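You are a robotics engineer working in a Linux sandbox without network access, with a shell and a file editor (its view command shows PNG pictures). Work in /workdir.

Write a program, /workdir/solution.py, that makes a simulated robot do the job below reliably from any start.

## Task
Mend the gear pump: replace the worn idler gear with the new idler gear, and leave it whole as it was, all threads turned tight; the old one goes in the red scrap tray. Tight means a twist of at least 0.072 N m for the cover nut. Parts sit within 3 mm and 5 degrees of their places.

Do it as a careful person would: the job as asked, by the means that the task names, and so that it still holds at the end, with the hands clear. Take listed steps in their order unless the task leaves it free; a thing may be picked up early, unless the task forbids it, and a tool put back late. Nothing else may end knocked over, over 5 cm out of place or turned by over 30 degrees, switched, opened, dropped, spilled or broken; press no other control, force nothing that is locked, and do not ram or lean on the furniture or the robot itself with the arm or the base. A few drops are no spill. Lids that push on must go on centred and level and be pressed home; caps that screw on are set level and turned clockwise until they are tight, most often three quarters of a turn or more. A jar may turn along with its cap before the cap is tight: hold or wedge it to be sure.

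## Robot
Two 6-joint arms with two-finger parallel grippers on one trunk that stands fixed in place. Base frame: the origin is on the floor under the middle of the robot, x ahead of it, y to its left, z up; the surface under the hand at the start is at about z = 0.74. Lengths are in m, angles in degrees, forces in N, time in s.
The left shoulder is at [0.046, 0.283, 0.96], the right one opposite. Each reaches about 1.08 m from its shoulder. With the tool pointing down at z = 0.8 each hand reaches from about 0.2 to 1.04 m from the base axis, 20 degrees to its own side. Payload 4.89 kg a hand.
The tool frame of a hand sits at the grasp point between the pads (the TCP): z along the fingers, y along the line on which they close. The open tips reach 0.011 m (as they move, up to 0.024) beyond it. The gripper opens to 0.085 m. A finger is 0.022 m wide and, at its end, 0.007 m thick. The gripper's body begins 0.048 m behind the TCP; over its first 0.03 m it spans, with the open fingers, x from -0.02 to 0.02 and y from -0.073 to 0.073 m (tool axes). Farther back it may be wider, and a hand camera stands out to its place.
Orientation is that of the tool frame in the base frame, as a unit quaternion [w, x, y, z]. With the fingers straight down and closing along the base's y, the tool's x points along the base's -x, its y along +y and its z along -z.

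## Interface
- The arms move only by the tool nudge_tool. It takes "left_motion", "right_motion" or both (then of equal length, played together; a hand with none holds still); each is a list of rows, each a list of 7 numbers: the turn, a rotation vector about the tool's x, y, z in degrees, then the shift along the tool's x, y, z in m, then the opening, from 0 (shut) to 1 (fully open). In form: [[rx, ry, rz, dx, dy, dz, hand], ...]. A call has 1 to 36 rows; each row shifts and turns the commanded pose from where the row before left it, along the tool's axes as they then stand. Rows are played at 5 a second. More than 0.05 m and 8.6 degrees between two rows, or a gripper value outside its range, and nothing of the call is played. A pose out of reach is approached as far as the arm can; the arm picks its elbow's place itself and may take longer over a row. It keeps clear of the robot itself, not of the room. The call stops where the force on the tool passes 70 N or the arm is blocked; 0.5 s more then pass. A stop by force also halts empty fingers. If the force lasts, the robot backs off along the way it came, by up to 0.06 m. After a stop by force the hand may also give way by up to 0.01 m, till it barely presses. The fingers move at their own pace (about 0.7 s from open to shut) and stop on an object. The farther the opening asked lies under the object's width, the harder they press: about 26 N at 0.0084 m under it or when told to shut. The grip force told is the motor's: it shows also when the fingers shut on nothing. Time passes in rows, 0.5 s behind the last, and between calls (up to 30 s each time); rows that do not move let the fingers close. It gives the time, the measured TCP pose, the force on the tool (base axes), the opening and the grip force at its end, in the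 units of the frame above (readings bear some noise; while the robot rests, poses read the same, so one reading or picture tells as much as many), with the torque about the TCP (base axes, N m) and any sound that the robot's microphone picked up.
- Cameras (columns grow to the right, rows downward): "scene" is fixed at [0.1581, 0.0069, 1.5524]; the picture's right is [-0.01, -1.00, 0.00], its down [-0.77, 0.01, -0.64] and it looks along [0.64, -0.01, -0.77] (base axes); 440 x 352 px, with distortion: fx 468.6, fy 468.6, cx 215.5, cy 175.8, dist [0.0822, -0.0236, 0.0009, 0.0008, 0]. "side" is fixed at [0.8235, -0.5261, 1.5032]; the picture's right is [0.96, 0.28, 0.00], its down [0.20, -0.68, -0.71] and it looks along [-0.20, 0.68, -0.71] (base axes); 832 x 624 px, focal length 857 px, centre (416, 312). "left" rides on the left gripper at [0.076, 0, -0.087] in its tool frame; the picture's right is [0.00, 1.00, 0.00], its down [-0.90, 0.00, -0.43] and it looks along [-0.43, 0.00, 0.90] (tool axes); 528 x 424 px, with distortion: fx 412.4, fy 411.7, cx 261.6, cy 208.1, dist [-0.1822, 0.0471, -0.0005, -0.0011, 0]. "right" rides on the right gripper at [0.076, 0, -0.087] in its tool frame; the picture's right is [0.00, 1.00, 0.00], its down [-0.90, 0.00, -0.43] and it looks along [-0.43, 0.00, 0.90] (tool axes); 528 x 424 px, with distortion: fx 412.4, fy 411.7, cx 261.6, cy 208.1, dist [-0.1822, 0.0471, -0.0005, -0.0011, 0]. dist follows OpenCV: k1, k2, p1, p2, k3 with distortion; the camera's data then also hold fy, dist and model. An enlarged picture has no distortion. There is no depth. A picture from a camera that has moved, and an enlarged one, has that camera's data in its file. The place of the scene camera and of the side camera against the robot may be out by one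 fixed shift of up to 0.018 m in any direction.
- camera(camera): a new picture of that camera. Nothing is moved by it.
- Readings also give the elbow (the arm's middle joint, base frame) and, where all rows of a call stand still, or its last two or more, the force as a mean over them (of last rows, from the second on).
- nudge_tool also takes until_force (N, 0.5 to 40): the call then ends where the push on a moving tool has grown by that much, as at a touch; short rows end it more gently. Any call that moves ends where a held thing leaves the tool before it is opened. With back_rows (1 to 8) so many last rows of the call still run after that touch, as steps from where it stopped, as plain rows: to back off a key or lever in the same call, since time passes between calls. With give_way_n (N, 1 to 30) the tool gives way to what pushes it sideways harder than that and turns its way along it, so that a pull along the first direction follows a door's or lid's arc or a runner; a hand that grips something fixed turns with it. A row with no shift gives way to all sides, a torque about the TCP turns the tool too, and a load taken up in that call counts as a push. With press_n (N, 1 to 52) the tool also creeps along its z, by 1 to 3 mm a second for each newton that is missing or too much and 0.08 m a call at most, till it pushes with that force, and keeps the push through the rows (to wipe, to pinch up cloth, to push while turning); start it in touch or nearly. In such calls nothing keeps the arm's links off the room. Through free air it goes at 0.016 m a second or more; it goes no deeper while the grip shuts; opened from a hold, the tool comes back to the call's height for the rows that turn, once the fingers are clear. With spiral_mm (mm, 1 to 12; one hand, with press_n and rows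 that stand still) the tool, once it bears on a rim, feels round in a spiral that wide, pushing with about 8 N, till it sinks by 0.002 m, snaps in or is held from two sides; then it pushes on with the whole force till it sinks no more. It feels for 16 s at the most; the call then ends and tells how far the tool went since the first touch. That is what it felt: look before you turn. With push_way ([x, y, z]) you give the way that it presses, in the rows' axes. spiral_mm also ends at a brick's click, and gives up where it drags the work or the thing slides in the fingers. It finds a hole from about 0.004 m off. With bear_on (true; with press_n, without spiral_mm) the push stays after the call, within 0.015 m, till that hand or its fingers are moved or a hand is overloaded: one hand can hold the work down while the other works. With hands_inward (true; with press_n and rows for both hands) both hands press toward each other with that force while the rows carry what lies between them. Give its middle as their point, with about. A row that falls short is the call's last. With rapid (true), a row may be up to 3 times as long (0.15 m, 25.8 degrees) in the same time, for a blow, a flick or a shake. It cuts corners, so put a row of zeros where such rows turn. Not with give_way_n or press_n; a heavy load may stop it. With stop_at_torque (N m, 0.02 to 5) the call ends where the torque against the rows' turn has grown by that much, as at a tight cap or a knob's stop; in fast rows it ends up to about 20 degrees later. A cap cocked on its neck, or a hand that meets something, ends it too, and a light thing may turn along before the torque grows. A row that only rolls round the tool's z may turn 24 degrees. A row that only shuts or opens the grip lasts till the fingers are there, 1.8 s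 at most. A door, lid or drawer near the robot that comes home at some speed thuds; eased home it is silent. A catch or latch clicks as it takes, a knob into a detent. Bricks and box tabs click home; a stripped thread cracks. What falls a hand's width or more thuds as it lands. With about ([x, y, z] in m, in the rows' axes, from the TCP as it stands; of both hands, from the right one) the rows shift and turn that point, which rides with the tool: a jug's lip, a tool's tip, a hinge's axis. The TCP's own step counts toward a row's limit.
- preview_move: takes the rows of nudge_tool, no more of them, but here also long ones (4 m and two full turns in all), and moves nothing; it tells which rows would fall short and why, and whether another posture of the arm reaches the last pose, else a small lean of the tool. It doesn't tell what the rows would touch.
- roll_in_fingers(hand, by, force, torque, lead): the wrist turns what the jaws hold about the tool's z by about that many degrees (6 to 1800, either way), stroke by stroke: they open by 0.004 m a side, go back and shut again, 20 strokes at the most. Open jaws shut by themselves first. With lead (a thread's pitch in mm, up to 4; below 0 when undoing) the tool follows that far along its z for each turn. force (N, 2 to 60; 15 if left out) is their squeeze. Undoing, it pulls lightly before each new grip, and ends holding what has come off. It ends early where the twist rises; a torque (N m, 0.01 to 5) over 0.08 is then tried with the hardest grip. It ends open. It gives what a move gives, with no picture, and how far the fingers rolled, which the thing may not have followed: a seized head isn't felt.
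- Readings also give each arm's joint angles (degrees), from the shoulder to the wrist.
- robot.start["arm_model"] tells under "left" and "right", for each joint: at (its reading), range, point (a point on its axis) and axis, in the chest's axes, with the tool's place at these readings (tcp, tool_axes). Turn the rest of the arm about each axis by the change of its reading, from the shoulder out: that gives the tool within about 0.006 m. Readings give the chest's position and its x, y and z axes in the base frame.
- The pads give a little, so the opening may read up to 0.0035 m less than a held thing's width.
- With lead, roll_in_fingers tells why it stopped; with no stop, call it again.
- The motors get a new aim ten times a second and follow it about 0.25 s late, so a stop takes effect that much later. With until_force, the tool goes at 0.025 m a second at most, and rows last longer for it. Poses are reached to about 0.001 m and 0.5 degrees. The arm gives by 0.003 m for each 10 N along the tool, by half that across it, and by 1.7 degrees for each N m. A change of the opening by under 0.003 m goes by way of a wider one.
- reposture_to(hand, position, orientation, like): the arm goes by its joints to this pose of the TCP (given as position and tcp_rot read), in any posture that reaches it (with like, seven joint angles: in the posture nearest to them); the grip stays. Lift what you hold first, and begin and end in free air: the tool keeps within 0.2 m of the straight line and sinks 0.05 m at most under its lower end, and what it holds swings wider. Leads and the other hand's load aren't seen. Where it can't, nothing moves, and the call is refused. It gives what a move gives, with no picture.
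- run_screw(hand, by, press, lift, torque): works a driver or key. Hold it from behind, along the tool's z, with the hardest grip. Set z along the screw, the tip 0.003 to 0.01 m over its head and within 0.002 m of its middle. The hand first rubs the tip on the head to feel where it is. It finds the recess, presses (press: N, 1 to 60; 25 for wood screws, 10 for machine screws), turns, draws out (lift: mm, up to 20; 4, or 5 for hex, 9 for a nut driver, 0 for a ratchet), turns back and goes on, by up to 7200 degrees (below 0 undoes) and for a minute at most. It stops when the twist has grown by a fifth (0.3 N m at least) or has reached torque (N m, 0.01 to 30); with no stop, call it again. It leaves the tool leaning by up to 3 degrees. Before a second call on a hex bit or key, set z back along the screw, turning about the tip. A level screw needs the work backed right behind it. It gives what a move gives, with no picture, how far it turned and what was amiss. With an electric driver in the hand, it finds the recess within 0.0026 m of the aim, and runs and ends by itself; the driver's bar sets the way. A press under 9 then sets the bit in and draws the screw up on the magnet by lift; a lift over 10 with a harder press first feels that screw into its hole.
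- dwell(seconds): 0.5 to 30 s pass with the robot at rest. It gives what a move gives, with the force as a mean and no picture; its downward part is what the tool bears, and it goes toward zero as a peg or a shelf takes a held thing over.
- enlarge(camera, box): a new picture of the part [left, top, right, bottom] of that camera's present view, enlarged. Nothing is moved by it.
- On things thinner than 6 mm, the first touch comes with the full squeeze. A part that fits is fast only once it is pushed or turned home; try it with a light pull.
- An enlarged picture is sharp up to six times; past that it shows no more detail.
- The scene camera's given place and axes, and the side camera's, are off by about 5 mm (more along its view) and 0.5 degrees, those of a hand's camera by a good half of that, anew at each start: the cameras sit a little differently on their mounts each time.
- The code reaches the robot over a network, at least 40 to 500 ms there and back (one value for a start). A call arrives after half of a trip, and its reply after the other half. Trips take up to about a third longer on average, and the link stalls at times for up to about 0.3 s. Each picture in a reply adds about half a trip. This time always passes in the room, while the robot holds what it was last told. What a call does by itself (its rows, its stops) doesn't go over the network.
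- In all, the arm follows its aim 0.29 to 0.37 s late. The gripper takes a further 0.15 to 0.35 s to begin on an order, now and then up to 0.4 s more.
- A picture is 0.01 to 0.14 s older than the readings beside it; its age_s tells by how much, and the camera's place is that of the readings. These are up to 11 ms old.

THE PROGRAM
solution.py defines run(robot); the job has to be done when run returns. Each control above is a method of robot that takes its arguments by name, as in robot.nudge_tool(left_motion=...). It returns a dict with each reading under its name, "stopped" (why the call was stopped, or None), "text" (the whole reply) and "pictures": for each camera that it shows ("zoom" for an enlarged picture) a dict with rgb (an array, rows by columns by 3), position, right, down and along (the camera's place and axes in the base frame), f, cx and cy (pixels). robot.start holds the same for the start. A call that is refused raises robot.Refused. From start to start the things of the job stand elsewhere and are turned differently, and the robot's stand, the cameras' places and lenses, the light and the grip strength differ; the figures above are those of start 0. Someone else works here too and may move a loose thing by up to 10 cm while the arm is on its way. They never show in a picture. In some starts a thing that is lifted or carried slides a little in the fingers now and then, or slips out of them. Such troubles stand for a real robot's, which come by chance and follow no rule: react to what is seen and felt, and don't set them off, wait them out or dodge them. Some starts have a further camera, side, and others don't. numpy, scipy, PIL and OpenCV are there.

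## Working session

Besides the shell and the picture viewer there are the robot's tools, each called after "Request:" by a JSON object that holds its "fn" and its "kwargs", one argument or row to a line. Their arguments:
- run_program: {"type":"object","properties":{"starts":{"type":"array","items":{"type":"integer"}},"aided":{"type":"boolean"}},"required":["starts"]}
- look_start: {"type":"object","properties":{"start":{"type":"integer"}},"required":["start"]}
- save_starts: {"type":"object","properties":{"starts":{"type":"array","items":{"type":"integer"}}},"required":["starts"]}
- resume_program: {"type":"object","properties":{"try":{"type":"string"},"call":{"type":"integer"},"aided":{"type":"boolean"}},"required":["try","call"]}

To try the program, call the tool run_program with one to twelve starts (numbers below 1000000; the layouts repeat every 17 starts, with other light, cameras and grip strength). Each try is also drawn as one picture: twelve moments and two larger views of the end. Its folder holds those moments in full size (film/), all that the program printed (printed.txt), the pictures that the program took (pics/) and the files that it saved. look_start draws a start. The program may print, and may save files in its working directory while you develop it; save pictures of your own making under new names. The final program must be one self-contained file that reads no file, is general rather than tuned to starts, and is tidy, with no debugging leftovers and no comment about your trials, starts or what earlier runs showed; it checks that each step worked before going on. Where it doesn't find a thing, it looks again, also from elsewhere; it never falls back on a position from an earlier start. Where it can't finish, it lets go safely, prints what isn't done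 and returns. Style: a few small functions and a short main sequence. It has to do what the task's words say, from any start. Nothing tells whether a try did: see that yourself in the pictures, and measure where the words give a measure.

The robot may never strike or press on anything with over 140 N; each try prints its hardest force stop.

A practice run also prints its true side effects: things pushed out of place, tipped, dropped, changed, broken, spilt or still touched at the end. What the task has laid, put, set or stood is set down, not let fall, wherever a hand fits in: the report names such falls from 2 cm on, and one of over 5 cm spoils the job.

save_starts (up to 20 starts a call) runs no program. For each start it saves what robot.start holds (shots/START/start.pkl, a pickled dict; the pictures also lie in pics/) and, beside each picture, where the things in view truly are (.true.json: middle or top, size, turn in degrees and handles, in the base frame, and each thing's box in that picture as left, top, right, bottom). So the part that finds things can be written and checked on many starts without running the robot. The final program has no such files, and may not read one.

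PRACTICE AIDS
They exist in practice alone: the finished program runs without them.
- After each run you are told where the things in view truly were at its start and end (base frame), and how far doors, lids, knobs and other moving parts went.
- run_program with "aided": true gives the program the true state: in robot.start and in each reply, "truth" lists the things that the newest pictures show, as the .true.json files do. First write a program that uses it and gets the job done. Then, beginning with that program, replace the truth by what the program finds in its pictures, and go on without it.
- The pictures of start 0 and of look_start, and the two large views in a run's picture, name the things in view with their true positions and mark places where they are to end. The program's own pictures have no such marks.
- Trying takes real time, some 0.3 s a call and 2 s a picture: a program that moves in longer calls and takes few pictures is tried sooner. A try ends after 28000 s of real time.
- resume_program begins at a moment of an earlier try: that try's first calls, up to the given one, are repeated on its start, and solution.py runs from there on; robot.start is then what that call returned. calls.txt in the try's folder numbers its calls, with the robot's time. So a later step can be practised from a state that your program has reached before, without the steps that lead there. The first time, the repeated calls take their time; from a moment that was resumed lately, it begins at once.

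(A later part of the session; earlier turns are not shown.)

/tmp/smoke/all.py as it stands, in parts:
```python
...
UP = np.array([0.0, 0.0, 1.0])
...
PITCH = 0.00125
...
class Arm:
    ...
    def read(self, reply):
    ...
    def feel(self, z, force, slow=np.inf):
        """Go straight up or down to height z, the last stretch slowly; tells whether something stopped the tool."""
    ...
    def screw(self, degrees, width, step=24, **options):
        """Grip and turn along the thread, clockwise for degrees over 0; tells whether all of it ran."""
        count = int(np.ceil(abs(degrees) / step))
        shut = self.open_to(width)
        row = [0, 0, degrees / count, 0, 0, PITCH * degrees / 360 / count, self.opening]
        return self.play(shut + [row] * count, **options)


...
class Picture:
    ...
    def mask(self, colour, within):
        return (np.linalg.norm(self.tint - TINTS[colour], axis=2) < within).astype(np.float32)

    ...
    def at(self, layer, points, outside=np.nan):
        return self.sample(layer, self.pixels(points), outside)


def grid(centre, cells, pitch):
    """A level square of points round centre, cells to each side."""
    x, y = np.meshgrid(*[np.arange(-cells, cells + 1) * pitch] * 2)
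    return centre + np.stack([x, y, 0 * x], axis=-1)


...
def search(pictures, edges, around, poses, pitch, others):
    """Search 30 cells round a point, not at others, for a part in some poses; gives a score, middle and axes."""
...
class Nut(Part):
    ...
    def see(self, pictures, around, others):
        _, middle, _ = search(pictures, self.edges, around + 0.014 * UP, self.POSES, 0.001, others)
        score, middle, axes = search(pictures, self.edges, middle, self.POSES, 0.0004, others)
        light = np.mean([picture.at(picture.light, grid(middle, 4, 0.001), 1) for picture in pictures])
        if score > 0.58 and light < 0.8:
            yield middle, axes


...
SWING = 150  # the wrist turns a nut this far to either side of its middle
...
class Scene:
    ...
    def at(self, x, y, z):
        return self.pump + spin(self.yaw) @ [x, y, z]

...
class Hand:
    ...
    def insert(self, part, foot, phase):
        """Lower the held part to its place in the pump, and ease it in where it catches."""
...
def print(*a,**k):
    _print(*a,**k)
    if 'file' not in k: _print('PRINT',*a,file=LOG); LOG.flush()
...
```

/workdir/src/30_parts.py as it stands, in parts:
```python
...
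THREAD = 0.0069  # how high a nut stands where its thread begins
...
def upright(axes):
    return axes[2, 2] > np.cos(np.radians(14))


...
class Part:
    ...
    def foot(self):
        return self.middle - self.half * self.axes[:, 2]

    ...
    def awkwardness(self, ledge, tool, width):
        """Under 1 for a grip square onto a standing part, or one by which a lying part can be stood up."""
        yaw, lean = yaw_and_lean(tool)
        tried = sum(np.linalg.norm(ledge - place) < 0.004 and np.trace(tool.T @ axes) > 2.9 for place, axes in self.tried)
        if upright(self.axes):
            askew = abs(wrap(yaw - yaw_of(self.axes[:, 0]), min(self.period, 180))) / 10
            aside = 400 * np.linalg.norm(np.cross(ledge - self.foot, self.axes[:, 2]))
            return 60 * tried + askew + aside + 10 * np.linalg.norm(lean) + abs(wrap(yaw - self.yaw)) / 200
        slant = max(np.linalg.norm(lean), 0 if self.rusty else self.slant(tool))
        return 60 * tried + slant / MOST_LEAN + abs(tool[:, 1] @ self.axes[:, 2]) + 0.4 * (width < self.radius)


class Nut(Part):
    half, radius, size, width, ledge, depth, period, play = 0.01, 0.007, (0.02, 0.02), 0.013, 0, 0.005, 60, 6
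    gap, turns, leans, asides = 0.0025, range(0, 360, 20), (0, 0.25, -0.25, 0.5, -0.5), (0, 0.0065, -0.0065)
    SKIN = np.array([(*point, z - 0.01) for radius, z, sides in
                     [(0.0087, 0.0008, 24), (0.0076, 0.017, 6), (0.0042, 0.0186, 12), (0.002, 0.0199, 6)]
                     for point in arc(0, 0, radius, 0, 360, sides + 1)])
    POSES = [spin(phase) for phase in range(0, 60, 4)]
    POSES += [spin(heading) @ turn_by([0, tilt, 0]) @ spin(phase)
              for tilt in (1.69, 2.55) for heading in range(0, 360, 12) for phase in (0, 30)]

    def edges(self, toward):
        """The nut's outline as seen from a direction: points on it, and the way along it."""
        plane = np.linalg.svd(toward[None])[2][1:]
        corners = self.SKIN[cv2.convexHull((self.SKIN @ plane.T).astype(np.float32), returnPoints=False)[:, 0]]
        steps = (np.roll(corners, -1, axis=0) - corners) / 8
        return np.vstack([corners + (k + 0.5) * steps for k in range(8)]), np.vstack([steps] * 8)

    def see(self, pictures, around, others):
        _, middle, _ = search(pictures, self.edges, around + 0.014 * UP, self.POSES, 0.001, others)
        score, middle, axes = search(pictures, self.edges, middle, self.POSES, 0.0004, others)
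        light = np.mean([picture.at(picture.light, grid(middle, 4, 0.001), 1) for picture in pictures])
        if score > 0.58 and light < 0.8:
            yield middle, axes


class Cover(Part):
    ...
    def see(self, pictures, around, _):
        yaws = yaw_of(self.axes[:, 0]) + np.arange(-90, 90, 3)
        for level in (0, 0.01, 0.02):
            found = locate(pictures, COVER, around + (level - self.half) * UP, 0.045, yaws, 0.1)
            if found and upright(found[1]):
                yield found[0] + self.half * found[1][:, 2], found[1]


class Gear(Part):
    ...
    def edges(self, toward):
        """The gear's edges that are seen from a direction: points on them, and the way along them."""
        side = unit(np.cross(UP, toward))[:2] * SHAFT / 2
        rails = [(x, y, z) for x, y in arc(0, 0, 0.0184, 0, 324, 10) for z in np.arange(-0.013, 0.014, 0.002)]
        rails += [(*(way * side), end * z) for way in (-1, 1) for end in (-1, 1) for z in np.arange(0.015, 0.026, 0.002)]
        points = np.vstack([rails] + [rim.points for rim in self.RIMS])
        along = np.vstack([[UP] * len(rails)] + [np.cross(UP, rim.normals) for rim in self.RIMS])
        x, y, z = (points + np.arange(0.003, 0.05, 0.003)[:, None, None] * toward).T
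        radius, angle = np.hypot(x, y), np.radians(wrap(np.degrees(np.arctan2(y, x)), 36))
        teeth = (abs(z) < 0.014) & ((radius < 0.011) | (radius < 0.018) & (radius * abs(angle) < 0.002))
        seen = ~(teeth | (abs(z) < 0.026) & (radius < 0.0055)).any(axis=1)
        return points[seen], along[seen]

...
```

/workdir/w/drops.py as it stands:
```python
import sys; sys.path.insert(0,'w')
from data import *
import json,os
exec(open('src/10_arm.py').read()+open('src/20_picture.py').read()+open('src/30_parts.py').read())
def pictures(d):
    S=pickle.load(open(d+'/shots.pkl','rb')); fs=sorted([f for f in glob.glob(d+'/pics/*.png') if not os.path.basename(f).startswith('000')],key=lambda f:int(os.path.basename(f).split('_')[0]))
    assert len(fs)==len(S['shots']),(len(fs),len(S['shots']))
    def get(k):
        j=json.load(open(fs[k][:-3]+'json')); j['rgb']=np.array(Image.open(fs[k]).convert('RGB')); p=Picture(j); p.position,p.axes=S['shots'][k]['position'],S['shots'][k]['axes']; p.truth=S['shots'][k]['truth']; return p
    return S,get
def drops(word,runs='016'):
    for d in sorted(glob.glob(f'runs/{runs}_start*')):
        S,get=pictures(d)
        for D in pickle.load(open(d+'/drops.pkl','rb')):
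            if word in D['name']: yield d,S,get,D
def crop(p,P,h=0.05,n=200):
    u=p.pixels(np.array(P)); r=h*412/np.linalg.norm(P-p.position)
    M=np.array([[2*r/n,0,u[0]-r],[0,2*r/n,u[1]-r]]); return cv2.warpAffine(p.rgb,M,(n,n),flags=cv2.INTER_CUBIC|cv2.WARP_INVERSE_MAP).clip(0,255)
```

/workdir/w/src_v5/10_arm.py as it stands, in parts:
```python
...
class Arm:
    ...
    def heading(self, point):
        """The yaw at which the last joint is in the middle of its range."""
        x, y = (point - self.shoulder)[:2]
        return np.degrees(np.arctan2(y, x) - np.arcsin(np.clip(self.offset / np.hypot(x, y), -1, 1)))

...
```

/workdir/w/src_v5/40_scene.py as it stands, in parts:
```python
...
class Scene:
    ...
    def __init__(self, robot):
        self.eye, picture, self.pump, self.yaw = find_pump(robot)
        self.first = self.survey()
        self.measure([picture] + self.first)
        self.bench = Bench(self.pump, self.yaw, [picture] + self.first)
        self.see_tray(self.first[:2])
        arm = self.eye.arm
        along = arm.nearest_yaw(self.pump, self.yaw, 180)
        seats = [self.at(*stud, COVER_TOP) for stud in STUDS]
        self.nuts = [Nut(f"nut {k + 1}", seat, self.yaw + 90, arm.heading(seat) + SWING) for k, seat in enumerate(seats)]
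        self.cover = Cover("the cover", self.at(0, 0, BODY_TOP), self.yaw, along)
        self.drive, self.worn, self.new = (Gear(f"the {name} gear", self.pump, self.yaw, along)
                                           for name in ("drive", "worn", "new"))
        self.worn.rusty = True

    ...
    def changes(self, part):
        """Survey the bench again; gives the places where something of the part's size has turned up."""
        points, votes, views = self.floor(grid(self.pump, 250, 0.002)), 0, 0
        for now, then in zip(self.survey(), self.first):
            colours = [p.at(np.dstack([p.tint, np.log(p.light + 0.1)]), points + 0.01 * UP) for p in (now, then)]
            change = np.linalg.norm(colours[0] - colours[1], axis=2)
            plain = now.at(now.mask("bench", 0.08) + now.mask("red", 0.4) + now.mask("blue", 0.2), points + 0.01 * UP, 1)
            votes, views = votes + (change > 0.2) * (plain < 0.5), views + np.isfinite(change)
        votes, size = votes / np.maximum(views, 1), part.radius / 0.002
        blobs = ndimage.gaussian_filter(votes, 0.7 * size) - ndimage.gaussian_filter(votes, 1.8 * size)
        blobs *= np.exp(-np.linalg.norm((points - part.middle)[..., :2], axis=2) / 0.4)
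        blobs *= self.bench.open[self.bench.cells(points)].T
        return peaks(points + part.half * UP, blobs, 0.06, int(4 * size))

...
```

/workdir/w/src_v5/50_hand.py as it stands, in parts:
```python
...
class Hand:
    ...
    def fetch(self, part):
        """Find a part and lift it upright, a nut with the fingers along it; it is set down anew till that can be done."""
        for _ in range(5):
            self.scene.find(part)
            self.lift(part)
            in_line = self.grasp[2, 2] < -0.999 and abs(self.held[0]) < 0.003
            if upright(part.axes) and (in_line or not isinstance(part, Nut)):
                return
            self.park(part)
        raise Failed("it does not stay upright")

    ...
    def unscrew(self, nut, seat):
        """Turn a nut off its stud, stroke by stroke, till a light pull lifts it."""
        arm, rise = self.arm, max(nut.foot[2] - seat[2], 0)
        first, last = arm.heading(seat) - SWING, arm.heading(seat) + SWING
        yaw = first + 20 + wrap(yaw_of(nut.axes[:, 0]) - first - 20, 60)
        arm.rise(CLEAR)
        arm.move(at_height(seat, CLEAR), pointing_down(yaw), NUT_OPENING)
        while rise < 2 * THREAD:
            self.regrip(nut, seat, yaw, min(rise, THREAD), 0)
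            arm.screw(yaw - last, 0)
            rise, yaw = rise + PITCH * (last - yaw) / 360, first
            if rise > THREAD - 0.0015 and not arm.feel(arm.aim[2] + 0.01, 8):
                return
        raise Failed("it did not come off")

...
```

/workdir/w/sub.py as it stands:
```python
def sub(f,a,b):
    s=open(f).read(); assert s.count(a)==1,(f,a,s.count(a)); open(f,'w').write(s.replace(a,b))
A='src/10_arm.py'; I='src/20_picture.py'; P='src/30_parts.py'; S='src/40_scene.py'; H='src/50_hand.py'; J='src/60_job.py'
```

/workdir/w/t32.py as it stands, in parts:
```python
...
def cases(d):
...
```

Request:
{"fn": "resume_program", "kwargs": {
  "try": "022_start79",
  "call": 117,
  "aided": true
}}

```text
start 79: the program ran to its end; ended at 305 s after 7 calls; force stops 0; side effects: gp nut is still touched; picture: runs/024_start79/film.png
truly, at the start (base frame, m): new idler gear middle [0.766, 0.465, 0.79], turned 23.0 degrees; pump cover middle [0.62, 0.512, 0.827], turned 0.0 degrees; cover nut middle [0.58, 0.482, 0.836], turned 0.0 degrees; cover nut middle [0.58, 0.542, 0.836], turned 0.0 degrees; cover nut middle [0.66, 0.482, 0.836], turned 0.0 degrees; cover nut middle [0.66, 0.542, 0.836], turned 0.0 degrees; scrap top [0.422, 0.465, 0.744], turned 6.0 degrees; red scrap tray middle [0.422, 0.465, 0.755], turned 6.0 degrees; leaflet middle [0.749, 0.79, 0.873], turned 11.0 degrees
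truly, at the end (base frame, m): new idler gear middle [0.766, 0.465, 0.79], turned 23.0 degrees; pump cover middle [0.62, 0.512, 0.827], turned 0.0 degrees; cover nut middle [0.512, 0.48, 0.75], turned 90.0 degrees; cover nut middle [0.58, 0.542, 0.836], turned 0.0 degrees; cover nut middle [0.66, 0.482, 0.853], turned -161.0 degrees; cover nut middle [0.744, 0.548, 0.75], turned -30.0 degrees; scrap top [0.422, 0.465, 0.744], turned 6.0 degrees; gear block middle [0.821, 0.488, 0.758], turned 23.0 degrees; red scrap tray middle [0.422, 0.465, 0.755], turned 6.0 degrees; leaflet middle [0.749, 0.79, 0.873], turned 11.0 degrees
start [660.  481.9 859.4] -131 [-0.96  0.86  0.11] 0.01 None
pull [659.9 482.  859.4] -131 [ 0.7  0.9 -5.7] -0.01 None
turned [660.5 482.  861.5] -71 [-0.3  0.2  0.3] 0.01 None
turned [660.4 482.  861.3] -11 [ 0.2  0.1 -0.6] -0.02 None
turned [660.  482.  862.2] 49 [ 0.3 -0.6  0.5] 0.03 None
turned [660.1 482.  862.1] 109 [-0.2 -0.7  0. ] 0.02 None
turned [660.2 481.9 863.1] 169 [ 0.4  0.1 -0.5] -0.02 None
FREE [660.3 482.  872.6] 168 [-0.2 -0.7 -0.2] 0.01 None
```

```bash
cd /workdir && python - <<'EOF'
exec(open('w/sub.py').read())
sub(H,'''            arm.screw(yaw - last, 0)
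            rise, yaw = rise + PITCH * (last - yaw) / 360, first
            if rise > THREAD - 0.0015 and not arm.feel(arm.aim[2] + 0.01, 8):
                return
''','''            rise += PITCH * (last - yaw) / 360
            ending = rise > THREAD - 0.0005
            if ending:  # a light pull keeps the thread from taking again
                arm.feel(arm.aim[2] + 0.002, 15)
            arm.screw(yaw - last, 0)
            if ending and not arm.feel(arm.aim[2] + 0.008, 6):
                return
            yaw = first
''')
sub(P,'''            if found and upright(found[1]):
                yield found[0] + self.half * found[1][:, 2], found[1]
''','''            if found and upright(found[1]) and not self.in_pump(found[0]):
                yield found[0] + self.half * found[1][:, 2], found[1]

    def in_pump(self, foot):
        """The open pump's top has the cover's outline, but lower than the cover can lie."""
        return foot[2] < self.home[2] - 0.004 and np.linalg.norm(foot - self.home) < 0.03
''')
EOF
cat > w/t38.py <<'EOF'
import sys,re,time; sys.path.insert(0,'w')
exec(open('w/t32.py').read().split('def job')[0])
d='runs/022_start67'
S,get=pictures(d)
tiles=[]
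for name,around,ks,was in cases(d):
    if 'nut' not in name: continue
    T=[t for k in ks for t in S['shots'][k]['truth'] if 'centre' in t and 'nut' in t['name']]
    t=min(T,key=lambda t:np.linalg.norm((np.array(t['centre'])-around)[:2]))
    dist=np.linalg.norm((np.array(t['centre'])-around)[:2])
    if dist>0.035 or was: continue
    part=Nut(name,around,0,0); P=[get(k) for k in ks]
    print(name,ks,around,t['centre'],t['tilt'],round(dist*1000))
    tiles.append(np.hstack([crop(p,t['centre'],0.03,200) for p in P]))
    for a,b in ((0,1),(0,2),(1,2)):
        pics=[P[a],P[b]]
        _, middle, _ = search(pics, part.edges, around + 0.014 * UP, part.POSES, 0.001, [])
        score, middle, axes = search(pics, part.edges, middle, part.POSES, 0.0004, [])
        light = np.mean([picture.at(picture.light, grid(middle, 4, 0.001), 1) for picture in pics])
        s2,m2,a2=search(pics, part.edges, np.array(t['centre']), part.POSES, 0.0002, [])
        print('  ',a,b,round(score,2),round(light,2),((middle-t['centre'])*1000).round(1),'| at true',round(s2,2),((m2-t['centre'])*1000).round(1))
    if len(tiles)>=3: break
Image.fromarray(np.vstack(tiles).astype(np.uint8)).save('w/m.png')
EOF
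time python w/t38.py
```

```text
nut 4 [10, 11, 12] [0.6694 0.0415 0.7506] [0.666, 0.035, 0.755] 89 7
   0 1 0.43 0.45 [17.6 26.5 40.8] | at true 0.5 [ 0.6  0.6 -0.4]
   0 2 0.56 0.82 [13.4  6.3 -2.2] | at true 0.44 [-1.2 -1.  -2. ]
   1 2 0.47 0.82 [  9.6   7.1 -25.2] | at true 0.4 [-0.2 -0.4  3. ]
nut 4 [29, 30, 31] [0.6871 0.0085 0.8366] [0.666, 0.035, 0.755] 89 34
   0 1 0.36 0.75 [ -0.1  -6.3 112.2] | at true 0.59 [ 0.4  0.  -0.8]
   0 2 0.36 1.19 [ 16.7 -28.9  70.6] | at true 0.47 [0.6 0.8 3.8]
   1 2 0.25 1.1 [ 35.7 -37.3  69.2] | at true 0.42 [-0.2  1.2  2.4]
nut 4 [32, 33, 34] [0.6643 0.041  0.7506] [0.666, 0.035, 0.755] 89 6
   0 1 0.58 0.34 [ 0.9  0.2 -1. ] | at true 0.5 [ 0.8  0.4 -0.6]
   0 2 0.49 0.7 [12.3  7.2 -4.4] | at true 0.4 [-0.2  0.2  0.2]
   1 2 0.47 0.54 [ 13.7   4.6 -30.4] | at true 0.35 [-0.4 -0.2  2.4]
real	0m36.503s
user	0m39.478s
sys	0m0.176s
```

View /workdir/w/m.png

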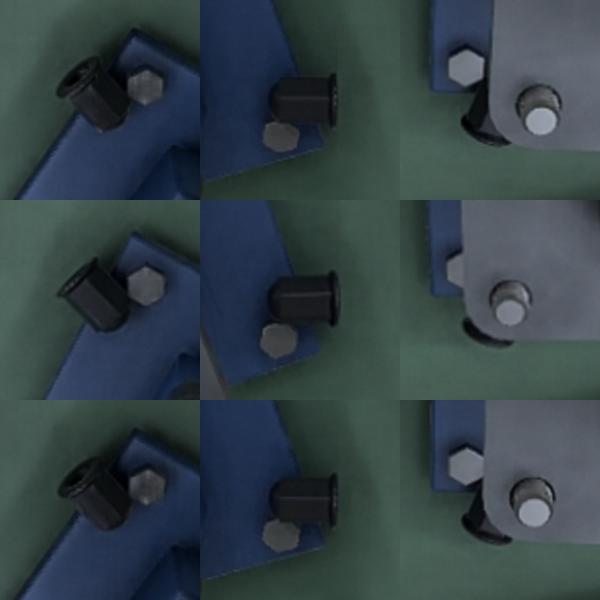

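```bash
cd /workdir && python - <<'EOF'
exec(open('w/sub.py').read())
sub(P,"for tilt in (1.69, 2.55) for heading","for tilt in (1.55, 1.69, 2.55) for heading")
EOF
time python w/t38.py
```

```text
nut 4 [10, 11, 12] [0.6694 0.0415 0.7506] [0.666, 0.035, 0.755] 89 7
   0 1 0.59 0.34 [ 1.   0.5 -1. ] | at true 0.52 [ 0.6  1.  -0.2]
   0 2 0.56 0.82 [13.4  6.3 -2.2] | at true 0.44 [-1.  -1.  -2.6]
   1 2 0.47 0.82 [  9.6   7.1 -25.2] | at true 0.41 [-0.8  0.2  3.4]
nut 4 [29, 30, 31] [0.6871 0.0085 0.8366] [0.666, 0.035, 0.755] 89 34
   0 1 0.36 0.75 [ -0.1  -6.3 112.2] | at true 0.59 [ 0.4  0.  -0.8]
   0 2 0.36 1.19 [ 16.7 -28.9  70.6] | at true 0.47 [0.6 0.8 3.8]
   1 2 0.26 1.04 [ 28.1 -30.1  68.4] | at true 0.44 [-0.4  0.6  3. ]
nut 4 [32, 33, 34] [0.6643 0.041  0.7506] [0.666, 0.035, 0.755] 89 6
   0 1 0.56 0.34 [ 0.9  0.4 -0.8] | at true 0.5 [ 0.8  0.4 -0.6]
   0 2 0.5 0.75 [12.7  6.6 -4.6] | at true 0.41 [-0.2  0.8  0.2]
   1 2 0.47 0.54 [ 13.7   4.6 -30.4] | at true 0.37 [-0.6  0.4  2. ]
real	0m51.091s
user	0m54.126s
sys	0m0.198s
```

```bash
cd /workdir && cat > w/t39.py <<'EOF'
import sys,re,time,os; sys.path.insert(0,'w')
exec(open('w/t32.py').read().split('def job')[0])
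cv2.setNumThreads(1)
for d in sorted(glob.glob(f'runs/{sys.argv[1]}_start*')):
    S,get=pictures(d); n=0
    for name,around,ks,was in cases(d):
        if 'nut' not in name or was or len(ks)<3: continue
        n+=1
        if n>9: break
        T=[np.array(t['centre']) for k in ks for t in S['shots'][k]['truth'] if 'centre' in t and 'nut' in t['name']]
        part=Nut(name,around,0,0); P=[get(k) for k in ks]
        for a,b in ((0,1),(0,2),(1,2)):
            pics=[P[a],P[b]]
            _, middle, _ = search(pics, part.edges, around + 0.014 * UP, part.POSES, 0.001, [])
            score, middle, axes = search(pics, part.edges, middle, part.POSES, 0.0004, [])
            light = np.mean([picture.at(picture.light, grid(middle, 4, 0.001), 1) for picture in pics])
            err=min([np.linalg.norm(middle-t) for t in T],default=9)
            print(d[5:],ks[a],ks[b],round(score,3),round(light,3),round(err*1000,1),flush=True)
EOF
export OMP_NUM_THREADS=1 OPENBLAS_NUM_THREADS=1
(timeout 560 python w/t39.py 021 > w/t39a.txt &  timeout 560 python w/t39.py 022 > w/t39b.txt; wait); wc -l w/t39?.txt; cat w/t39?.txt | awk '$4>0.45' | sort -k4 -n | awk '{print $0, $4-0.2*$5}' | head -70
```

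```text
  78 w/t39a.txt
 129 w/t39b.txt
 207 total
021_start73 22 23 0.453 1.245 64.8 0.204
021_start73 23 24 0.453 0.979 65.2 0.2572
021_start67 11 12 0.455 1.169 61.3 0.2212
021_start73 31 33 0.455 1.191 65.8 0.2168
022_start63 59 60 0.456 1.249 36.6 0.2062
022_start65 94 96 0.457 0.398 6.0 0.3774
021_start65 22 23 0.458 0.966 140.6 0.2648
021_start73 28 29 0.458 0.243 55.5 0.4094
021_start73 28 30 0.459 0.333 73.7 0.3924
022_start80 46 48 0.459 1.123 138.3 0.2344
022_start65 22 23 0.46 0.968 57.5 0.2664
022_start77 26 28 0.463 1.219 142.9 0.2192
021_start64 18 20 0.465 1.389 37.4 0.1872
021_start73 32 33 0.467 0.986 64.7 0.2698
021_start65 33 35 0.468 1.237 142.2 0.2206
021_start73 22 24 0.468 1.191 65.1 0.2298
022_start67 33 34 0.468 0.537 33.7 0.3606
022_start80 74 75 0.471 1.149 92.7 0.2412
022_start67 11 12 0.472 0.821 27.9 0.3078
021_start65 18 20 0.473 1.015 143.1 0.27
022_start65 95 96 0.473 0.627 58.3 0.3476
021_start67 10 11 0.474 0.787 59.3 0.3166
022_start65 18 20 0.475 1.002 24.4 0.2746
021_start67 10 12 0.476 1.078 58.7 0.2604
022_start80 87 89 0.478 1.324 38.4 0.2132
021_start73 26 27 0.481 0.895 39.2 0.302
022_start68 8 10 0.491 0.897 96.3 0.3116
022_start77 10 11 0.496 1.109 112.7 0.2742
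022_start67 32 34 0.497 0.755 15.0 0.346
022_start65 9 10 0.505 0.5 77.9 0.405
022_start68 8 9 0.505 0.444 53.8 0.4162
021_start65 33 34 0.506 0.776 146.1 0.3508
022_start67 32 33 0.556 0.338 1.3 0.4884
022_start67 10 12 0.562 0.824 15.0 0.3972
022_start67 10 11 0.59 0.342 1.5 0.5216
021_start65 31 32 0.732 0.426 0.6 0.6468
021_start65 30 32 0.747 0.406 0.5 0.6658
022_start63 63 64 0.76 0.481 0.3 0.6638
022_start63 62 64 0.78 0.397 0.9 0.7006
021_start65 30 31 0.797 0.38 0.6 0.721
022_start65 111 112 0.839 0.443 1.5 0.7504
022_start65 110 112 0.842 0.411 0.6 0.7598
022_start63 54 55 0.848 0.473 0.7 0.7534
022_start63 62 63 0.854 0.467 0.9 0.7606
021_start73 13 14 0.859 0.43 0.1 0.773
022_start63 53 54 0.871 0.416 0.7 0.7878
022_start65 110 111 0.883 0.365 0.9 0.81
021_start73 12 14 0.885 0.465 0.6 0.792
022_start63 53 55 0.9 0.385 0.7 0.823
```

```bash
cd /workdir && python - <<'EOF'
exec(open('w/sub.py').read())
sub(P,"        if score > 0.58 and light < 0.8:\n","        if light < 0.8 and score > 0.45 + 0.2 * light:\n")
EOF
awk 'length>120{print FILENAME": "FNR": "length}' src/*.py; cat src/*.py > /tmp/all.py; python -m pyflakes /tmp/all.py 2>&1 | head; (time python w/smoke.py 0) 2>&1 | tail -8
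```

```text
src/30_parts.py: 84: 122
src/30_parts.py: 154: 121
src/40_scene.py: 156: 121
src/40_scene.py: 208: 121
src/50_hand.py: 69: 122
python3.13: No module named pyflakes
new gear est-true [-0.6 -0.9 -0.5]
The pump is mended.
ended at 1307.500000000016 s, calls 575
cpu 6.4477245807647705

real	0m7.003s
user	0m7.278s
sys	0m0.194s
```

```bash
cd /workdir && python - <<'EOF'
exec(open('w/sub.py').read())
sub(P,'''        tried = sum(np.linalg.norm(ledge - place) < 0.004 and np.trace(tool.T @ axes) > 2.9 for place, axes in self.tried)
''','''        tried = sum(np.linalg.norm(ledge - place) < 0.004 and np.trace(tool.T @ axes) > 2.9
                    for place, axes in self.tried)
''')
sub(P,'''        rails += [(*(way * side), end * z) for way in (-1, 1) for end in (-1, 1) for z in np.arange(0.015, 0.026, 0.002)]
''','''        rails += [(*(way * side), end * z) for way in (-1, 1) for end in (-1, 1)
                  for z in np.arange(0.015, 0.026, 0.002)]
''')
sub(S,'''        self.nuts = [Nut(f"nut {k + 1}", seat, self.yaw + 90, arm.heading(seat) + SWING) for k, seat in enumerate(seats)]
''','''        self.nuts = [Nut(f"nut {k}", seat, self.yaw + 90, arm.heading(seat) + SWING) for k, seat in enumerate(seats, 1)]
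''')
sub(S,'''            plain = now.at(now.mask("bench", 0.08) + now.mask("red", 0.4) + now.mask("blue", 0.2), points + 0.01 * UP, 1)
            votes, views = votes + (change > 0.2) * (plain < 0.5), views + np.isfinite(change)
''','''            plain = now.mask("bench", 0.08) + now.mask("red", 0.4) + now.mask("blue", 0.2)
            votes = votes + (change > 0.2) * (now.at(plain, points + 0.01 * UP, 1) < 0.5)
            views = views + np.isfinite(change)
''')
sub(H,'''        """Find a part and lift it upright, a nut with the fingers along it; it is set down anew till that can be done."""
''','''        """Find a part and lift it upright, a nut with the fingers along it; till then it is set down anew."""
''')
EOF
awk 'length>120{print FILENAME": "FNR": "length}' src/*.py; for n in 0 3 4 5 7 9 11 12 13 14; do python w/smoke.py $n 2>&1 | tail -3 | head -2 | tr '\n' ' '; echo; done; head -5 src/10_arm.py; for f in src/*.py; do echo "$f: $(head -3 $f | cat -A | cut -c1-40 | tr '\n' '|')"; done
```

```text
The pump is mended. ended at 1307.500000000016 s, calls 575 
The pump is mended. ended at 1311.7000000000162 s, calls 575 
The pump is mended. ended at 1307.7000000000162 s, calls 575 
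The pump is mended. ended at 1309.5000000000161 s, calls 575 
The pump is mended. ended at 1306.5000000000164 s, calls 575 
The pump is mended. ended at 1310.7000000000164 s, calls 575 
The pump is mended. ended at 1305.1000000000165 s, calls 575 
The pump is mended. ended at 1308.1000000000163 s, calls 575 
The pump is mended. ended at 1306.1000000000165 s, calls 575 
The pump is mended. ended at 1305.7000000000162 s, calls 575 
"""Mend the gear pump: nuts and cover off, idler gear swapped, cover and nuts on again."""
import cv2
import numpy as np
from scipy import ndimage
from scipy.optimize import least_squares
src/10_arm.py: """Mend the gear pump: nuts and cover of|import cv2$|import numpy as np$|
src/20_picture.py: $|$|# Tints are (log green/red, log green/bl|
src/30_parts.py: $|$|# The parts. Heights count from a part's|
src/40_scene.py: $|$|CLEAR = BENCH_HEIGHT + 0.145  # a TCP he|
src/50_hand.py: $|$|OVER = 0.116  # how high above the bench|
src/60_job.py: $|$|LIGHT_GRIP = 0.007  # the opening asked |
```

```bash
cd /workdir && rm -rf w/src_v6 && cp -r src w/src_v6 && cat src/*.py > solution.py && python -c "import ast;ast.parse(open('solution.py').read())" && grep -n "open(\|pickle\|truth\|import " solution.py; wc -l solution.py
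```

```text
2:import cv2
3:import numpy as np
4:from scipy import ndimage
5:from scipy.optimize import least_squares
6:from scipy.spatial.transform import Rotation
1188 solution.py
```

Request:
{"fn": "run_program", "kwargs": {
  "starts": [100,101,102,103,104,105,106,107,108,109,110,111]
}}

```text
start 100: the program ran to its end; ended at 959 s after 410 calls; force stops 0; side effects: none; picture: runs/025_start100/film.png
truly, at the start (base frame, m): new idler gear middle [0.763, 0.402, 0.79], turned -17.0 degrees; pump cover middle [0.57, 0.412, 0.827], turned 0.0 degrees; cover nut middle [0.53, 0.382, 0.836], turned 0.0 degrees; cover nut middle [0.53, 0.442, 0.836], turned 0.0 degrees; cover nut middle [0.61, 0.382, 0.836], turned 0.0 degrees; cover nut middle [0.61, 0.442, 0.836], turned 0.0 degrees; scrap top [0.398, 0.412, 0.744], turned -9.0 degrees; red scrap tray middle [0.398, 0.412, 0.755], turned -9.0 degrees; leaflet middle [0.591, 0.646, 0.873], turned -3.0 degrees
truly, at the end (base frame, m): new idler gear middle [0.585, 0.412, 0.804], turned 18.0 degrees; pump cover middle [0.569, 0.412, 0.827], turned 0.0 degrees; cover nut middle [0.53, 0.382, 0.836], turned -166.0 degrees; cover nut middle [0.53, 0.442, 0.836], turned -160.0 degrees; cover nut middle [0.61, 0.382, 0.836], turned -168.0 degrees; cover nut middle [0.61, 0.442, 0.836], turned -164.0 degrees; worn idler gear middle [0.392, 0.417, 0.77], turned 18.0 degrees; scrap top [0.398, 0.412, 0.744], turned -9.0 degrees; red scrap tray middle [0.398, 0.412, 0.755], turned -9.0 degrees; leaflet middle [0.591, 0.646, 0.873], turned -3.0 degrees
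The pump is mended.

start 101: the program ran to its end; ended at 1057 s after 402 calls; force stops 0; side effects: none; picture: runs/025_start101/film.png
truly, at the start (base frame, m): new idler gear middle [0.827, -0.121, 0.79], turned -78.0 degrees; pump cover middle [0.694, -0.041, 0.827], turned -45.0 degrees; cover nut middle [0.645, -0.034, 0.836], turned -45.0 degrees; cover nut middle [0.687, 0.008, 0.836], turned -45.0 degrees; cover nut middle [0.701, -0.091, 0.836], turned -45.0 degrees; cover nut middle [0.744, -0.048, 0.836], turned -45.0 degrees; scrap top [0.554, 0.081, 0.744], turned -28.0 degrees; red scrap tray middle [0.554, 0.081, 0.755], turned -28.0 degrees; gear block middle [0.84, -0.18, 0.758], turned -78.0 degrees
truly, at the end (base frame, m): new idler gear middle [0.705, -0.052, 0.804], turned -64.0 degrees; pump cover middle [0.694, -0.041, 0.827], turned -45.0 degrees; cover nut middle [0.645, -0.034, 0.836], turned -154.0 degrees; cover nut middle [0.687, 0.008, 0.836], turned -153.0 degrees; cover nut middle [0.701, -0.091, 0.836], turned -161.0 degrees; cover nut middle [0.744, -0.048, 0.836], turned 126.0 degrees; worn idler gear middle [0.554, 0.083, 0.77], turned -27.0 degrees; scrap top [0.554, 0.081, 0.744], turned -28.0 degrees; red scrap tray middle [0.554, 0.081, 0.755], turned -28.0 degrees
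The pump is mended.

start 102: the program ran to its end; ended at 1096 s after 423 calls; force stops 0; side effects: none; picture: runs/025_start102/film.png
truly, at the start (base frame, m): new idler gear middle [0.834, -0.089, 0.79], turned -29.0 degrees; pump cover middle [0.694, -0.041, 0.827], turned -45.0 degrees; cover nut middle [0.645, -0.034, 0.836], turned -45.0 degrees; cover nut middle [0.687, 0.009, 0.836], turned -45.0 degrees; cover nut middle [0.701, -0.09, 0.836], turned -45.0 degrees; cover nut middle [0.744, -0.048, 0.836], turned -45.0 degrees; scrap top [0.593, 0.113, 0.744], turned -72.0 degrees; red scrap tray middle [0.593, 0.113, 0.755], turned -72.0 degrees
truly, at the end (base frame, m): new idler gear middle [0.706, -0.052, 0.804], turned -62.0 degrees; pump cover middle [0.695, -0.041, 0.827], turned -45.0 degrees; cover nut middle [0.645, -0.034, 0.836], turned -155.0 degrees; cover nut middle [0.687, 0.009, 0.836], turned -155.0 degrees; cover nut middle [0.701, -0.09, 0.836], turned -161.0 degrees; cover nut middle [0.744, -0.048, 0.836], turned -160.0 degrees; worn idler gear middle [0.591, 0.114, 0.77], turned -28.0 degrees; scrap top [0.593, 0.113, 0.744], turned -72.0 degrees; red scrap tray middle [0.593, 0.113, 0.755], turned -72.0 degrees; leaflet middle [0.925, 0.156, 0.873], turned -47.0 degrees
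The pump is mended.

start 103: the program ran to its end; ended at 1085 s after 409 calls; force stops 0; side effects: none; picture: runs/025_start103/film.png
truly, at the start (base frame, m): new idler gear middle [0.837, -0.071, 0.79], turned -43.0 degrees; pump cover middle [0.73, -0.006, 0.827], turned -45.0 degrees; cover nut middle [0.68, 0.001, 0.836], turned -45.0 degrees; cover nut middle [0.723, 0.044, 0.836], turned -45.0 degrees; cover nut middle [0.737, -0.055, 0.836], turned -45.0 degrees; cover nut middle [0.779, -0.013, 0.836], turned -45.0 degrees; scrap top [0.59, 0.103, 0.744], turned -24.0 degrees; red scrap tray middle [0.59, 0.103, 0.755], turned -24.0 degrees
truly, at the end (base frame, m): new idler gear middle [0.741, -0.016, 0.804], turned -29.0 degrees; pump cover middle [0.729, -0.005, 0.827], turned -45.0 degrees; cover nut middle [0.68, 0.001, 0.836], turned -156.0 degrees; cover nut middle [0.723, 0.044, 0.836], turned 152.0 degrees; cover nut middle [0.737, -0.055, 0.836], turned -158.0 degrees; cover nut middle [0.779, -0.013, 0.836], turned -158.0 degrees; worn idler gear middle [0.591, 0.111, 0.77], turned -27.0 degrees; scrap top [0.59, 0.103, 0.744], turned -24.0 degrees; red scrap tray middle [0.59, 0.103, 0.755], turned -24.0 degrees; gear block middle [0.881, -0.112, 0.758], turned -43.0 degrees; leaflet middle [0.972, 0.121, 0.873], turned -48.0 degrees
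The pump is mended.

start 104: the program ran to its end; ended at 1066 s after 401 calls; force stops 0; side effects: none; picture: runs/025_start104/film.png
truly, at the start (base frame, m): new idler gear middle [0.643, 0.511, 0.79], turned -10.0 degrees; pump cover middle [0.62, 0.362, 0.827], turned 0.0 degrees; cover nut middle [0.58, 0.332, 0.836], turned 0.0 degrees; cover nut middle [0.58, 0.392, 0.836], turned 0.0 degrees; cover nut middle [0.66, 0.332, 0.836], turned 0.0 degrees; cover nut middle [0.66, 0.392, 0.836], turned 0.0 degrees; scrap top [0.463, 0.351, 0.744], turned -4.0 degrees; red scrap tray middle [0.463, 0.351, 0.755], turned -4.0 degrees; leaflet middle [0.655, 0.666, 0.873], turned 4.0 degrees; gear block middle [0.702, 0.5, 0.758], turned -10.0 degrees
truly, at the end (base frame, m): new idler gear middle [0.636, 0.362, 0.804], turned -54.0 degrees; pump cover middle [0.62, 0.362, 0.827], turned 0.0 degrees; cover nut middle [0.58, 0.332, 0.836], turned -112.0 degrees; cover nut middle [0.58, 0.392, 0.836], turned -166.0 degrees; cover nut middle [0.66, 0.332, 0.836], turned -115.0 degrees; cover nut middle [0.66, 0.392, 0.836], turned -167.0 degrees; worn idler gear middle [0.462, 0.351, 0.77], turned 18.0 degrees; scrap top [0.463, 0.351, 0.744], turned -4.0 degrees; red scrap tray middle [0.463, 0.351, 0.755], turned -4.0 degrees; gear block middle [0.702, 0.5, 0.758], turned -10.0 degrees; leaflet middle [0.655, 0.666, 0.873], turned 4.0 degrees
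The pump is mended.

start 105: the program ran to its end; ended at 1061 s after 431 calls; force stops 0; side effects: none; picture: runs/025_start105/film.png
truly, at the start (base frame, m): new idler gear middle [0.715, 0.524, 0.79], turned -25.0 degrees; pump cover middle [0.57, 0.412, 0.827], turned 0.0 degrees; cover nut middle [0.53, 0.382, 0.836], turned 0.0 degrees; cover nut middle [0.53, 0.442, 0.836], turned 0.0 degrees; cover nut middle [0.61, 0.382, 0.836], turned 0.0 degrees; cover nut middle [0.61, 0.442, 0.836], turned 0.0 degrees; scrap top [0.409, 0.381, 0.744], turned 27.0 degrees; leaflet middle [0.533, 0.681, 0.873], turned 3.0 degrees; red scrap tray middle [0.409, 0.381, 0.755], turned 27.0 degrees; gear block middle [0.769, 0.499, 0.758], turned -25.0 degrees
truly, at the end (base frame, m): new idler gear middle [0.586, 0.412, 0.804], turned 163.0 degrees; pump cover middle [0.57, 0.411, 0.827], turned 0.0 degrees; cover nut middle [0.53, 0.382, 0.836], turned -166.0 degrees; cover nut middle [0.53, 0.442, 0.836], turned -156.0 degrees; cover nut middle [0.61, 0.382, 0.836], turned -108.0 degrees; cover nut middle [0.61, 0.442, 0.836], turned -158.0 degrees; worn idler gear middle [0.403, 0.388, 0.77], turned 17.0 degrees; scrap top [0.409, 0.381, 0.744], turned 27.0 degrees; red scrap tray middle [0.409, 0.381, 0.755], turned 27.0 degrees; leaflet middle [0.533, 0.681, 0.873], turned 3.0 degrees
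The pump is mended.

start 106: the program ran to its end; ended at 1121 s after 439 calls; force stops 0; side effects: none; picture: runs/025_start106/film.png
truly, at the start (base frame, m): new idler gear middle [0.867, -0.125, 0.79], turned -51.0 degrees; pump cover middle [0.694, -0.041, 0.827], turned -45.0 degrees; cover nut middle [0.645, -0.034, 0.836], turned -45.0 degrees; cover nut middle [0.687, 0.008, 0.836], turned -45.0 degrees; cover nut middle [0.701, -0.091, 0.836], turned -45.0 degrees; cover nut middle [0.744, -0.048, 0.836], turned -45.0 degrees; scrap top [0.621, 0.11, 0.744], turned -57.0 degrees; red scrap tray middle [0.621, 0.11, 0.755], turned -57.0 degrees; leaflet middle [0.936, 0.131, 0.873], turned -50.0 degrees
truly, at the end (base frame, m): new idler gear middle [0.705, -0.052, 0.804], turned -28.0 degrees; pump cover middle [0.694, -0.041, 0.827], turned -45.0 degrees; cover nut middle [0.645, -0.034, 0.836], turned -155.0 degrees; cover nut middle [0.687, 0.008, 0.836], turned -154.0 degrees; cover nut middle [0.701, -0.091, 0.836], turned -101.0 degrees; cover nut middle [0.744, -0.048, 0.836], turned -160.0 degrees; worn idler gear middle [0.624, 0.113, 0.77], turned -27.0 degrees; scrap top [0.621, 0.11, 0.744], turned -57.0 degrees; red scrap tray middle [0.621, 0.11, 0.755], turned -57.0 degrees; leaflet middle [0.936, 0.131, 0.873], turned -50.0 degrees
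screw_on, nut 3: the fingers did not shut on it
The pump is mended.

start 107: the program ran to its end; ended at 1084 s after 406 calls; force stops 0; side effects: none; picture: runs/025_start107/film.png
truly, at the start (base frame, m): new idler gear middle [0.743, 0.468, 0.79], turned 4.0 degrees; pump cover middle [0.57, 0.512, 0.827], turned 0.0 degrees; cover nut middle [0.53, 0.482, 0.836], turned 0.0 degrees; cover nut middle [0.53, 0.542, 0.836], turned 0.0 degrees; cover nut middle [0.61, 0.482, 0.836], turned 0.0 degrees; cover nut middle [0.61, 0.542, 0.836], turned 0.0 degrees; scrap top [0.368, 0.516, 0.744], turned -13.0 degrees; leaflet middle [0.657, 0.746, 0.873], turned 5.0 degrees; red scrap tray middle [0.368, 0.516, 0.755], turned -13.0 degrees; gear block middle [0.803, 0.472, 0.758], turned 4.0 degrees
truly, at the end (base frame, m): new idler gear middle [0.586, 0.512, 0.804], turned -17.0 degrees; pump cover middle [0.57, 0.512, 0.827], turned 0.0 degrees; cover nut middle [0.53, 0.482, 0.836], turned -152.0 degrees; cover nut middle [0.53, 0.542, 0.836], turned -146.0 degrees; cover nut middle [0.61, 0.482, 0.836], turned -158.0 degrees; cover nut middle [0.61, 0.542, 0.836], turned -153.0 degrees; worn idler gear middle [0.364, 0.523, 0.77], turned 18.0 degrees; scrap top [0.368, 0.516, 0.744], turned -13.0 degrees; red scrap tray middle [0.368, 0.516, 0.755], turned -13.0 degrees; leaflet middle [0.657, 0.746, 0.873], turned 5.0 degrees
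The pump is mended.

start 108: the program ran to its end; ended at 2288 s after 929 calls; force stops 0; side effects: gp nut on the floor; picture: runs/025_start108/film.png
truly, at the start (base frame, m): new idler gear middle [0.633, -0.266, 0.79], turned -35.0 degrees; pump cover middle [0.624, -0.112, 0.827], turned -45.0 degrees; cover nut middle [0.574, -0.105, 0.836], turned -45.0 degrees; cover nut middle [0.617, -0.062, 0.836], turned -45.0 degrees; cover nut middle [0.631, -0.161, 0.836], turned -45.0 degrees; cover nut middle [0.673, -0.119, 0.836], turned -45.0 degrees; scrap top [0.523, 0.076, 0.744], turned -57.0 degrees; red scrap tray middle [0.523, 0.076, 0.755], turned -57.0 degrees; gear block middle [0.683, -0.3, 0.758], turned -35.0 degrees
truly, at the end (base frame, m): new idler gear middle [0.634, -0.123, 0.804], turned -61.0 degrees; pump cover middle [0.623, -0.112, 0.827], turned -45.0 degrees; cover nut middle [0.574, -0.105, 0.836], turned -161.0 degrees; cover nut middle [0.617, -0.062, 0.836], turned -156.0 degrees; cover nut middle [0.631, -0.161, 0.836], turned -166.0 degrees; cover nut middle [0.133, -0.228, 0.007], turned 78.0 degrees; worn idler gear middle [0.515, 0.116, 0.761], turned -13.0 degrees; scrap top [0.522, 0.079, 0.744], turned -56.0 degrees; red scrap tray middle [0.522, 0.079, 0.755], turned -56.0 degrees; leaflet middle [0.888, -0.057, 0.873], turned -37.0 degrees; gear block middle [0.682, -0.301, 0.758], turned -35.0 degrees
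screw_on, nut 1: it slipped out of the fingers
screw_on, nut 1: the fingers did not shut on it
screw_on, nut 1: it was not found
screw_on, nut 1: the fingers did not come down round it
screw_on, nut 1: it was not found
screw_on, nut 1: it was not found
screw_on, nut 1: it was not found
screw_on, nut 1: it was not found
Stopped: nut 1 failed again and again. Not done: screw_on, nut 1; scrap, the worn gear

start 109: the program ran to its end; ended at 27 s after 17 calls; force stops 0; side effects: none; picture: runs/025_start109/film.png
truly, at the start (base frame, m): new idler gear middle [0.685, -0.27, 0.79], turned -42.0 degrees; pump cover middle [0.659, -0.076, 0.827], turned -45.0 degrees; cover nut middle [0.61, -0.069, 0.836], turned -45.0 degrees; cover nut middle [0.652, -0.027, 0.836], turned -45.0 degrees; cover nut middle [0.666, -0.126, 0.836], turned -45.0 degrees; cover nut middle [0.709, -0.083, 0.836], turned -45.0 degrees; scrap top [0.521, 0.028, 0.744], turned -59.0 degrees; red scrap tray middle [0.521, 0.028, 0.755], turned -59.0 degrees; gear block middle [0.729, -0.31, 0.758], turned -42.0 degrees
truly, at the end (base frame, m): new idler gear middle [0.685, -0.27, 0.79], turned -42.0 degrees; pump cover middle [0.659, -0.076, 0.827], turned -45.0 degrees; cover nut middle [0.61, -0.069, 0.836], turned -45.0 degrees; cover nut middle [0.652, -0.027, 0.836], turned -45.0 degrees; cover nut middle [0.666, -0.126, 0.836], turned -45.0 degrees; cover nut middle [0.709, -0.083, 0.836], turned -45.0 degrees; scrap top [0.521, 0.028, 0.744], turned -59.0 degrees; red scrap tray middle [0.521, 0.028, 0.755], turned -59.0 degrees; leaflet middle [0.92, -0.019, 0.873], turned -45.0 degrees; gear block middle [0.729, -0.31, 0.758], turned -42.0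 degrees
Nothing is done: the pump could not be measured.

start 110: the program ran to its end; ended at 986 s after 401 calls; force stops 0; side effects: none; picture: runs/025_start110/film.png
truly, at the start (base frame, m): new idler gear middle [0.822, -0.097, 0.79], turned -64.0 degrees; pump cover middle [0.765, 0.03, 0.827], turned -45.0 degrees; cover nut middle [0.716, 0.037, 0.836], turned -45.0 degrees; cover nut middle [0.758, 0.079, 0.836], turned -45.0 degrees; cover nut middle [0.772, -0.02, 0.836], turned -45.0 degrees; cover nut middle [0.815, 0.023, 0.836], turned -45.0 degrees; scrap top [0.606, 0.157, 0.744], turned -45.0 degrees; red scrap tray middle [0.606, 0.157, 0.755], turned -45.0 degrees; gear block middle [0.848, -0.151, 0.758], turned -64.0 degrees
truly, at the end (base frame, m): new idler gear middle [0.776, 0.019, 0.804], turned -64.0 degrees; pump cover middle [0.765, 0.03, 0.827], turned -45.0 degrees; cover nut middle [0.716, 0.037, 0.836], turned 147.0 degrees; cover nut middle [0.758, 0.079, 0.836], turned 149.0 degrees; cover nut middle [0.772, -0.02, 0.836], turned -156.0 degrees; cover nut middle [0.815, 0.023, 0.836], turned -154.0 degrees; worn idler gear middle [0.609, 0.162, 0.77], turned -27.0 degrees; scrap top [0.606, 0.157, 0.744], turned -45.0 degrees; red scrap tray middle [0.606, 0.157, 0.755], turned -45.0 degrees; leaflet middle [0.914, 0.236, 0.873], turned -64.0 degrees
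The pump is mended.

start 111: the program ran to its end; ended at 991 s after 396 calls; force stops 0; side effects: none; picture: runs/025_start111/film.png
truly, at the start (base frame, m): new idler gear middle [0.726, 0.498, 0.79], turned -25.0 degrees; pump cover middle [0.57, 0.362, 0.827], turned 0.0 degrees; cover nut middle [0.53, 0.332, 0.836], turned 0.0 degrees; cover nut middle [0.53, 0.392, 0.836], turned 0.0 degrees; cover nut middle [0.61, 0.332, 0.836], turned 0.0 degrees; cover nut middle [0.61, 0.392, 0.836], turned 0.0 degrees; scrap top [0.39, 0.418, 0.744], turned 13.0 degrees; red scrap tray middle [0.39, 0.418, 0.755], turned 13.0 degrees; leaflet middle [0.517, 0.675, 0.873], turned -2.0 degrees
truly, at the end (base frame, m): new idler gear middle [0.586, 0.362, 0.804], turned -19.0 degrees; pump cover middle [0.571, 0.362, 0.827], turned 0.0 degrees; cover nut middle [0.53, 0.332, 0.836], turned -110.0 degrees; cover nut middle [0.53, 0.392, 0.836], turned -166.0 degrees; cover nut middle [0.61, 0.332, 0.836], turned -112.0 degrees; cover nut middle [0.61, 0.392, 0.836], turned -167.0 degrees; worn idler gear middle [0.388, 0.424, 0.77], turned 18.0 degrees; scrap top [0.39, 0.418, 0.744], turned 13.0 degrees; red scrap tray middle [0.39, 0.418, 0.755], turned 13.0 degrees; leaflet middle [0.517, 0.675, 0.873], turned -2.0 degrees
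The pump is mended.
```

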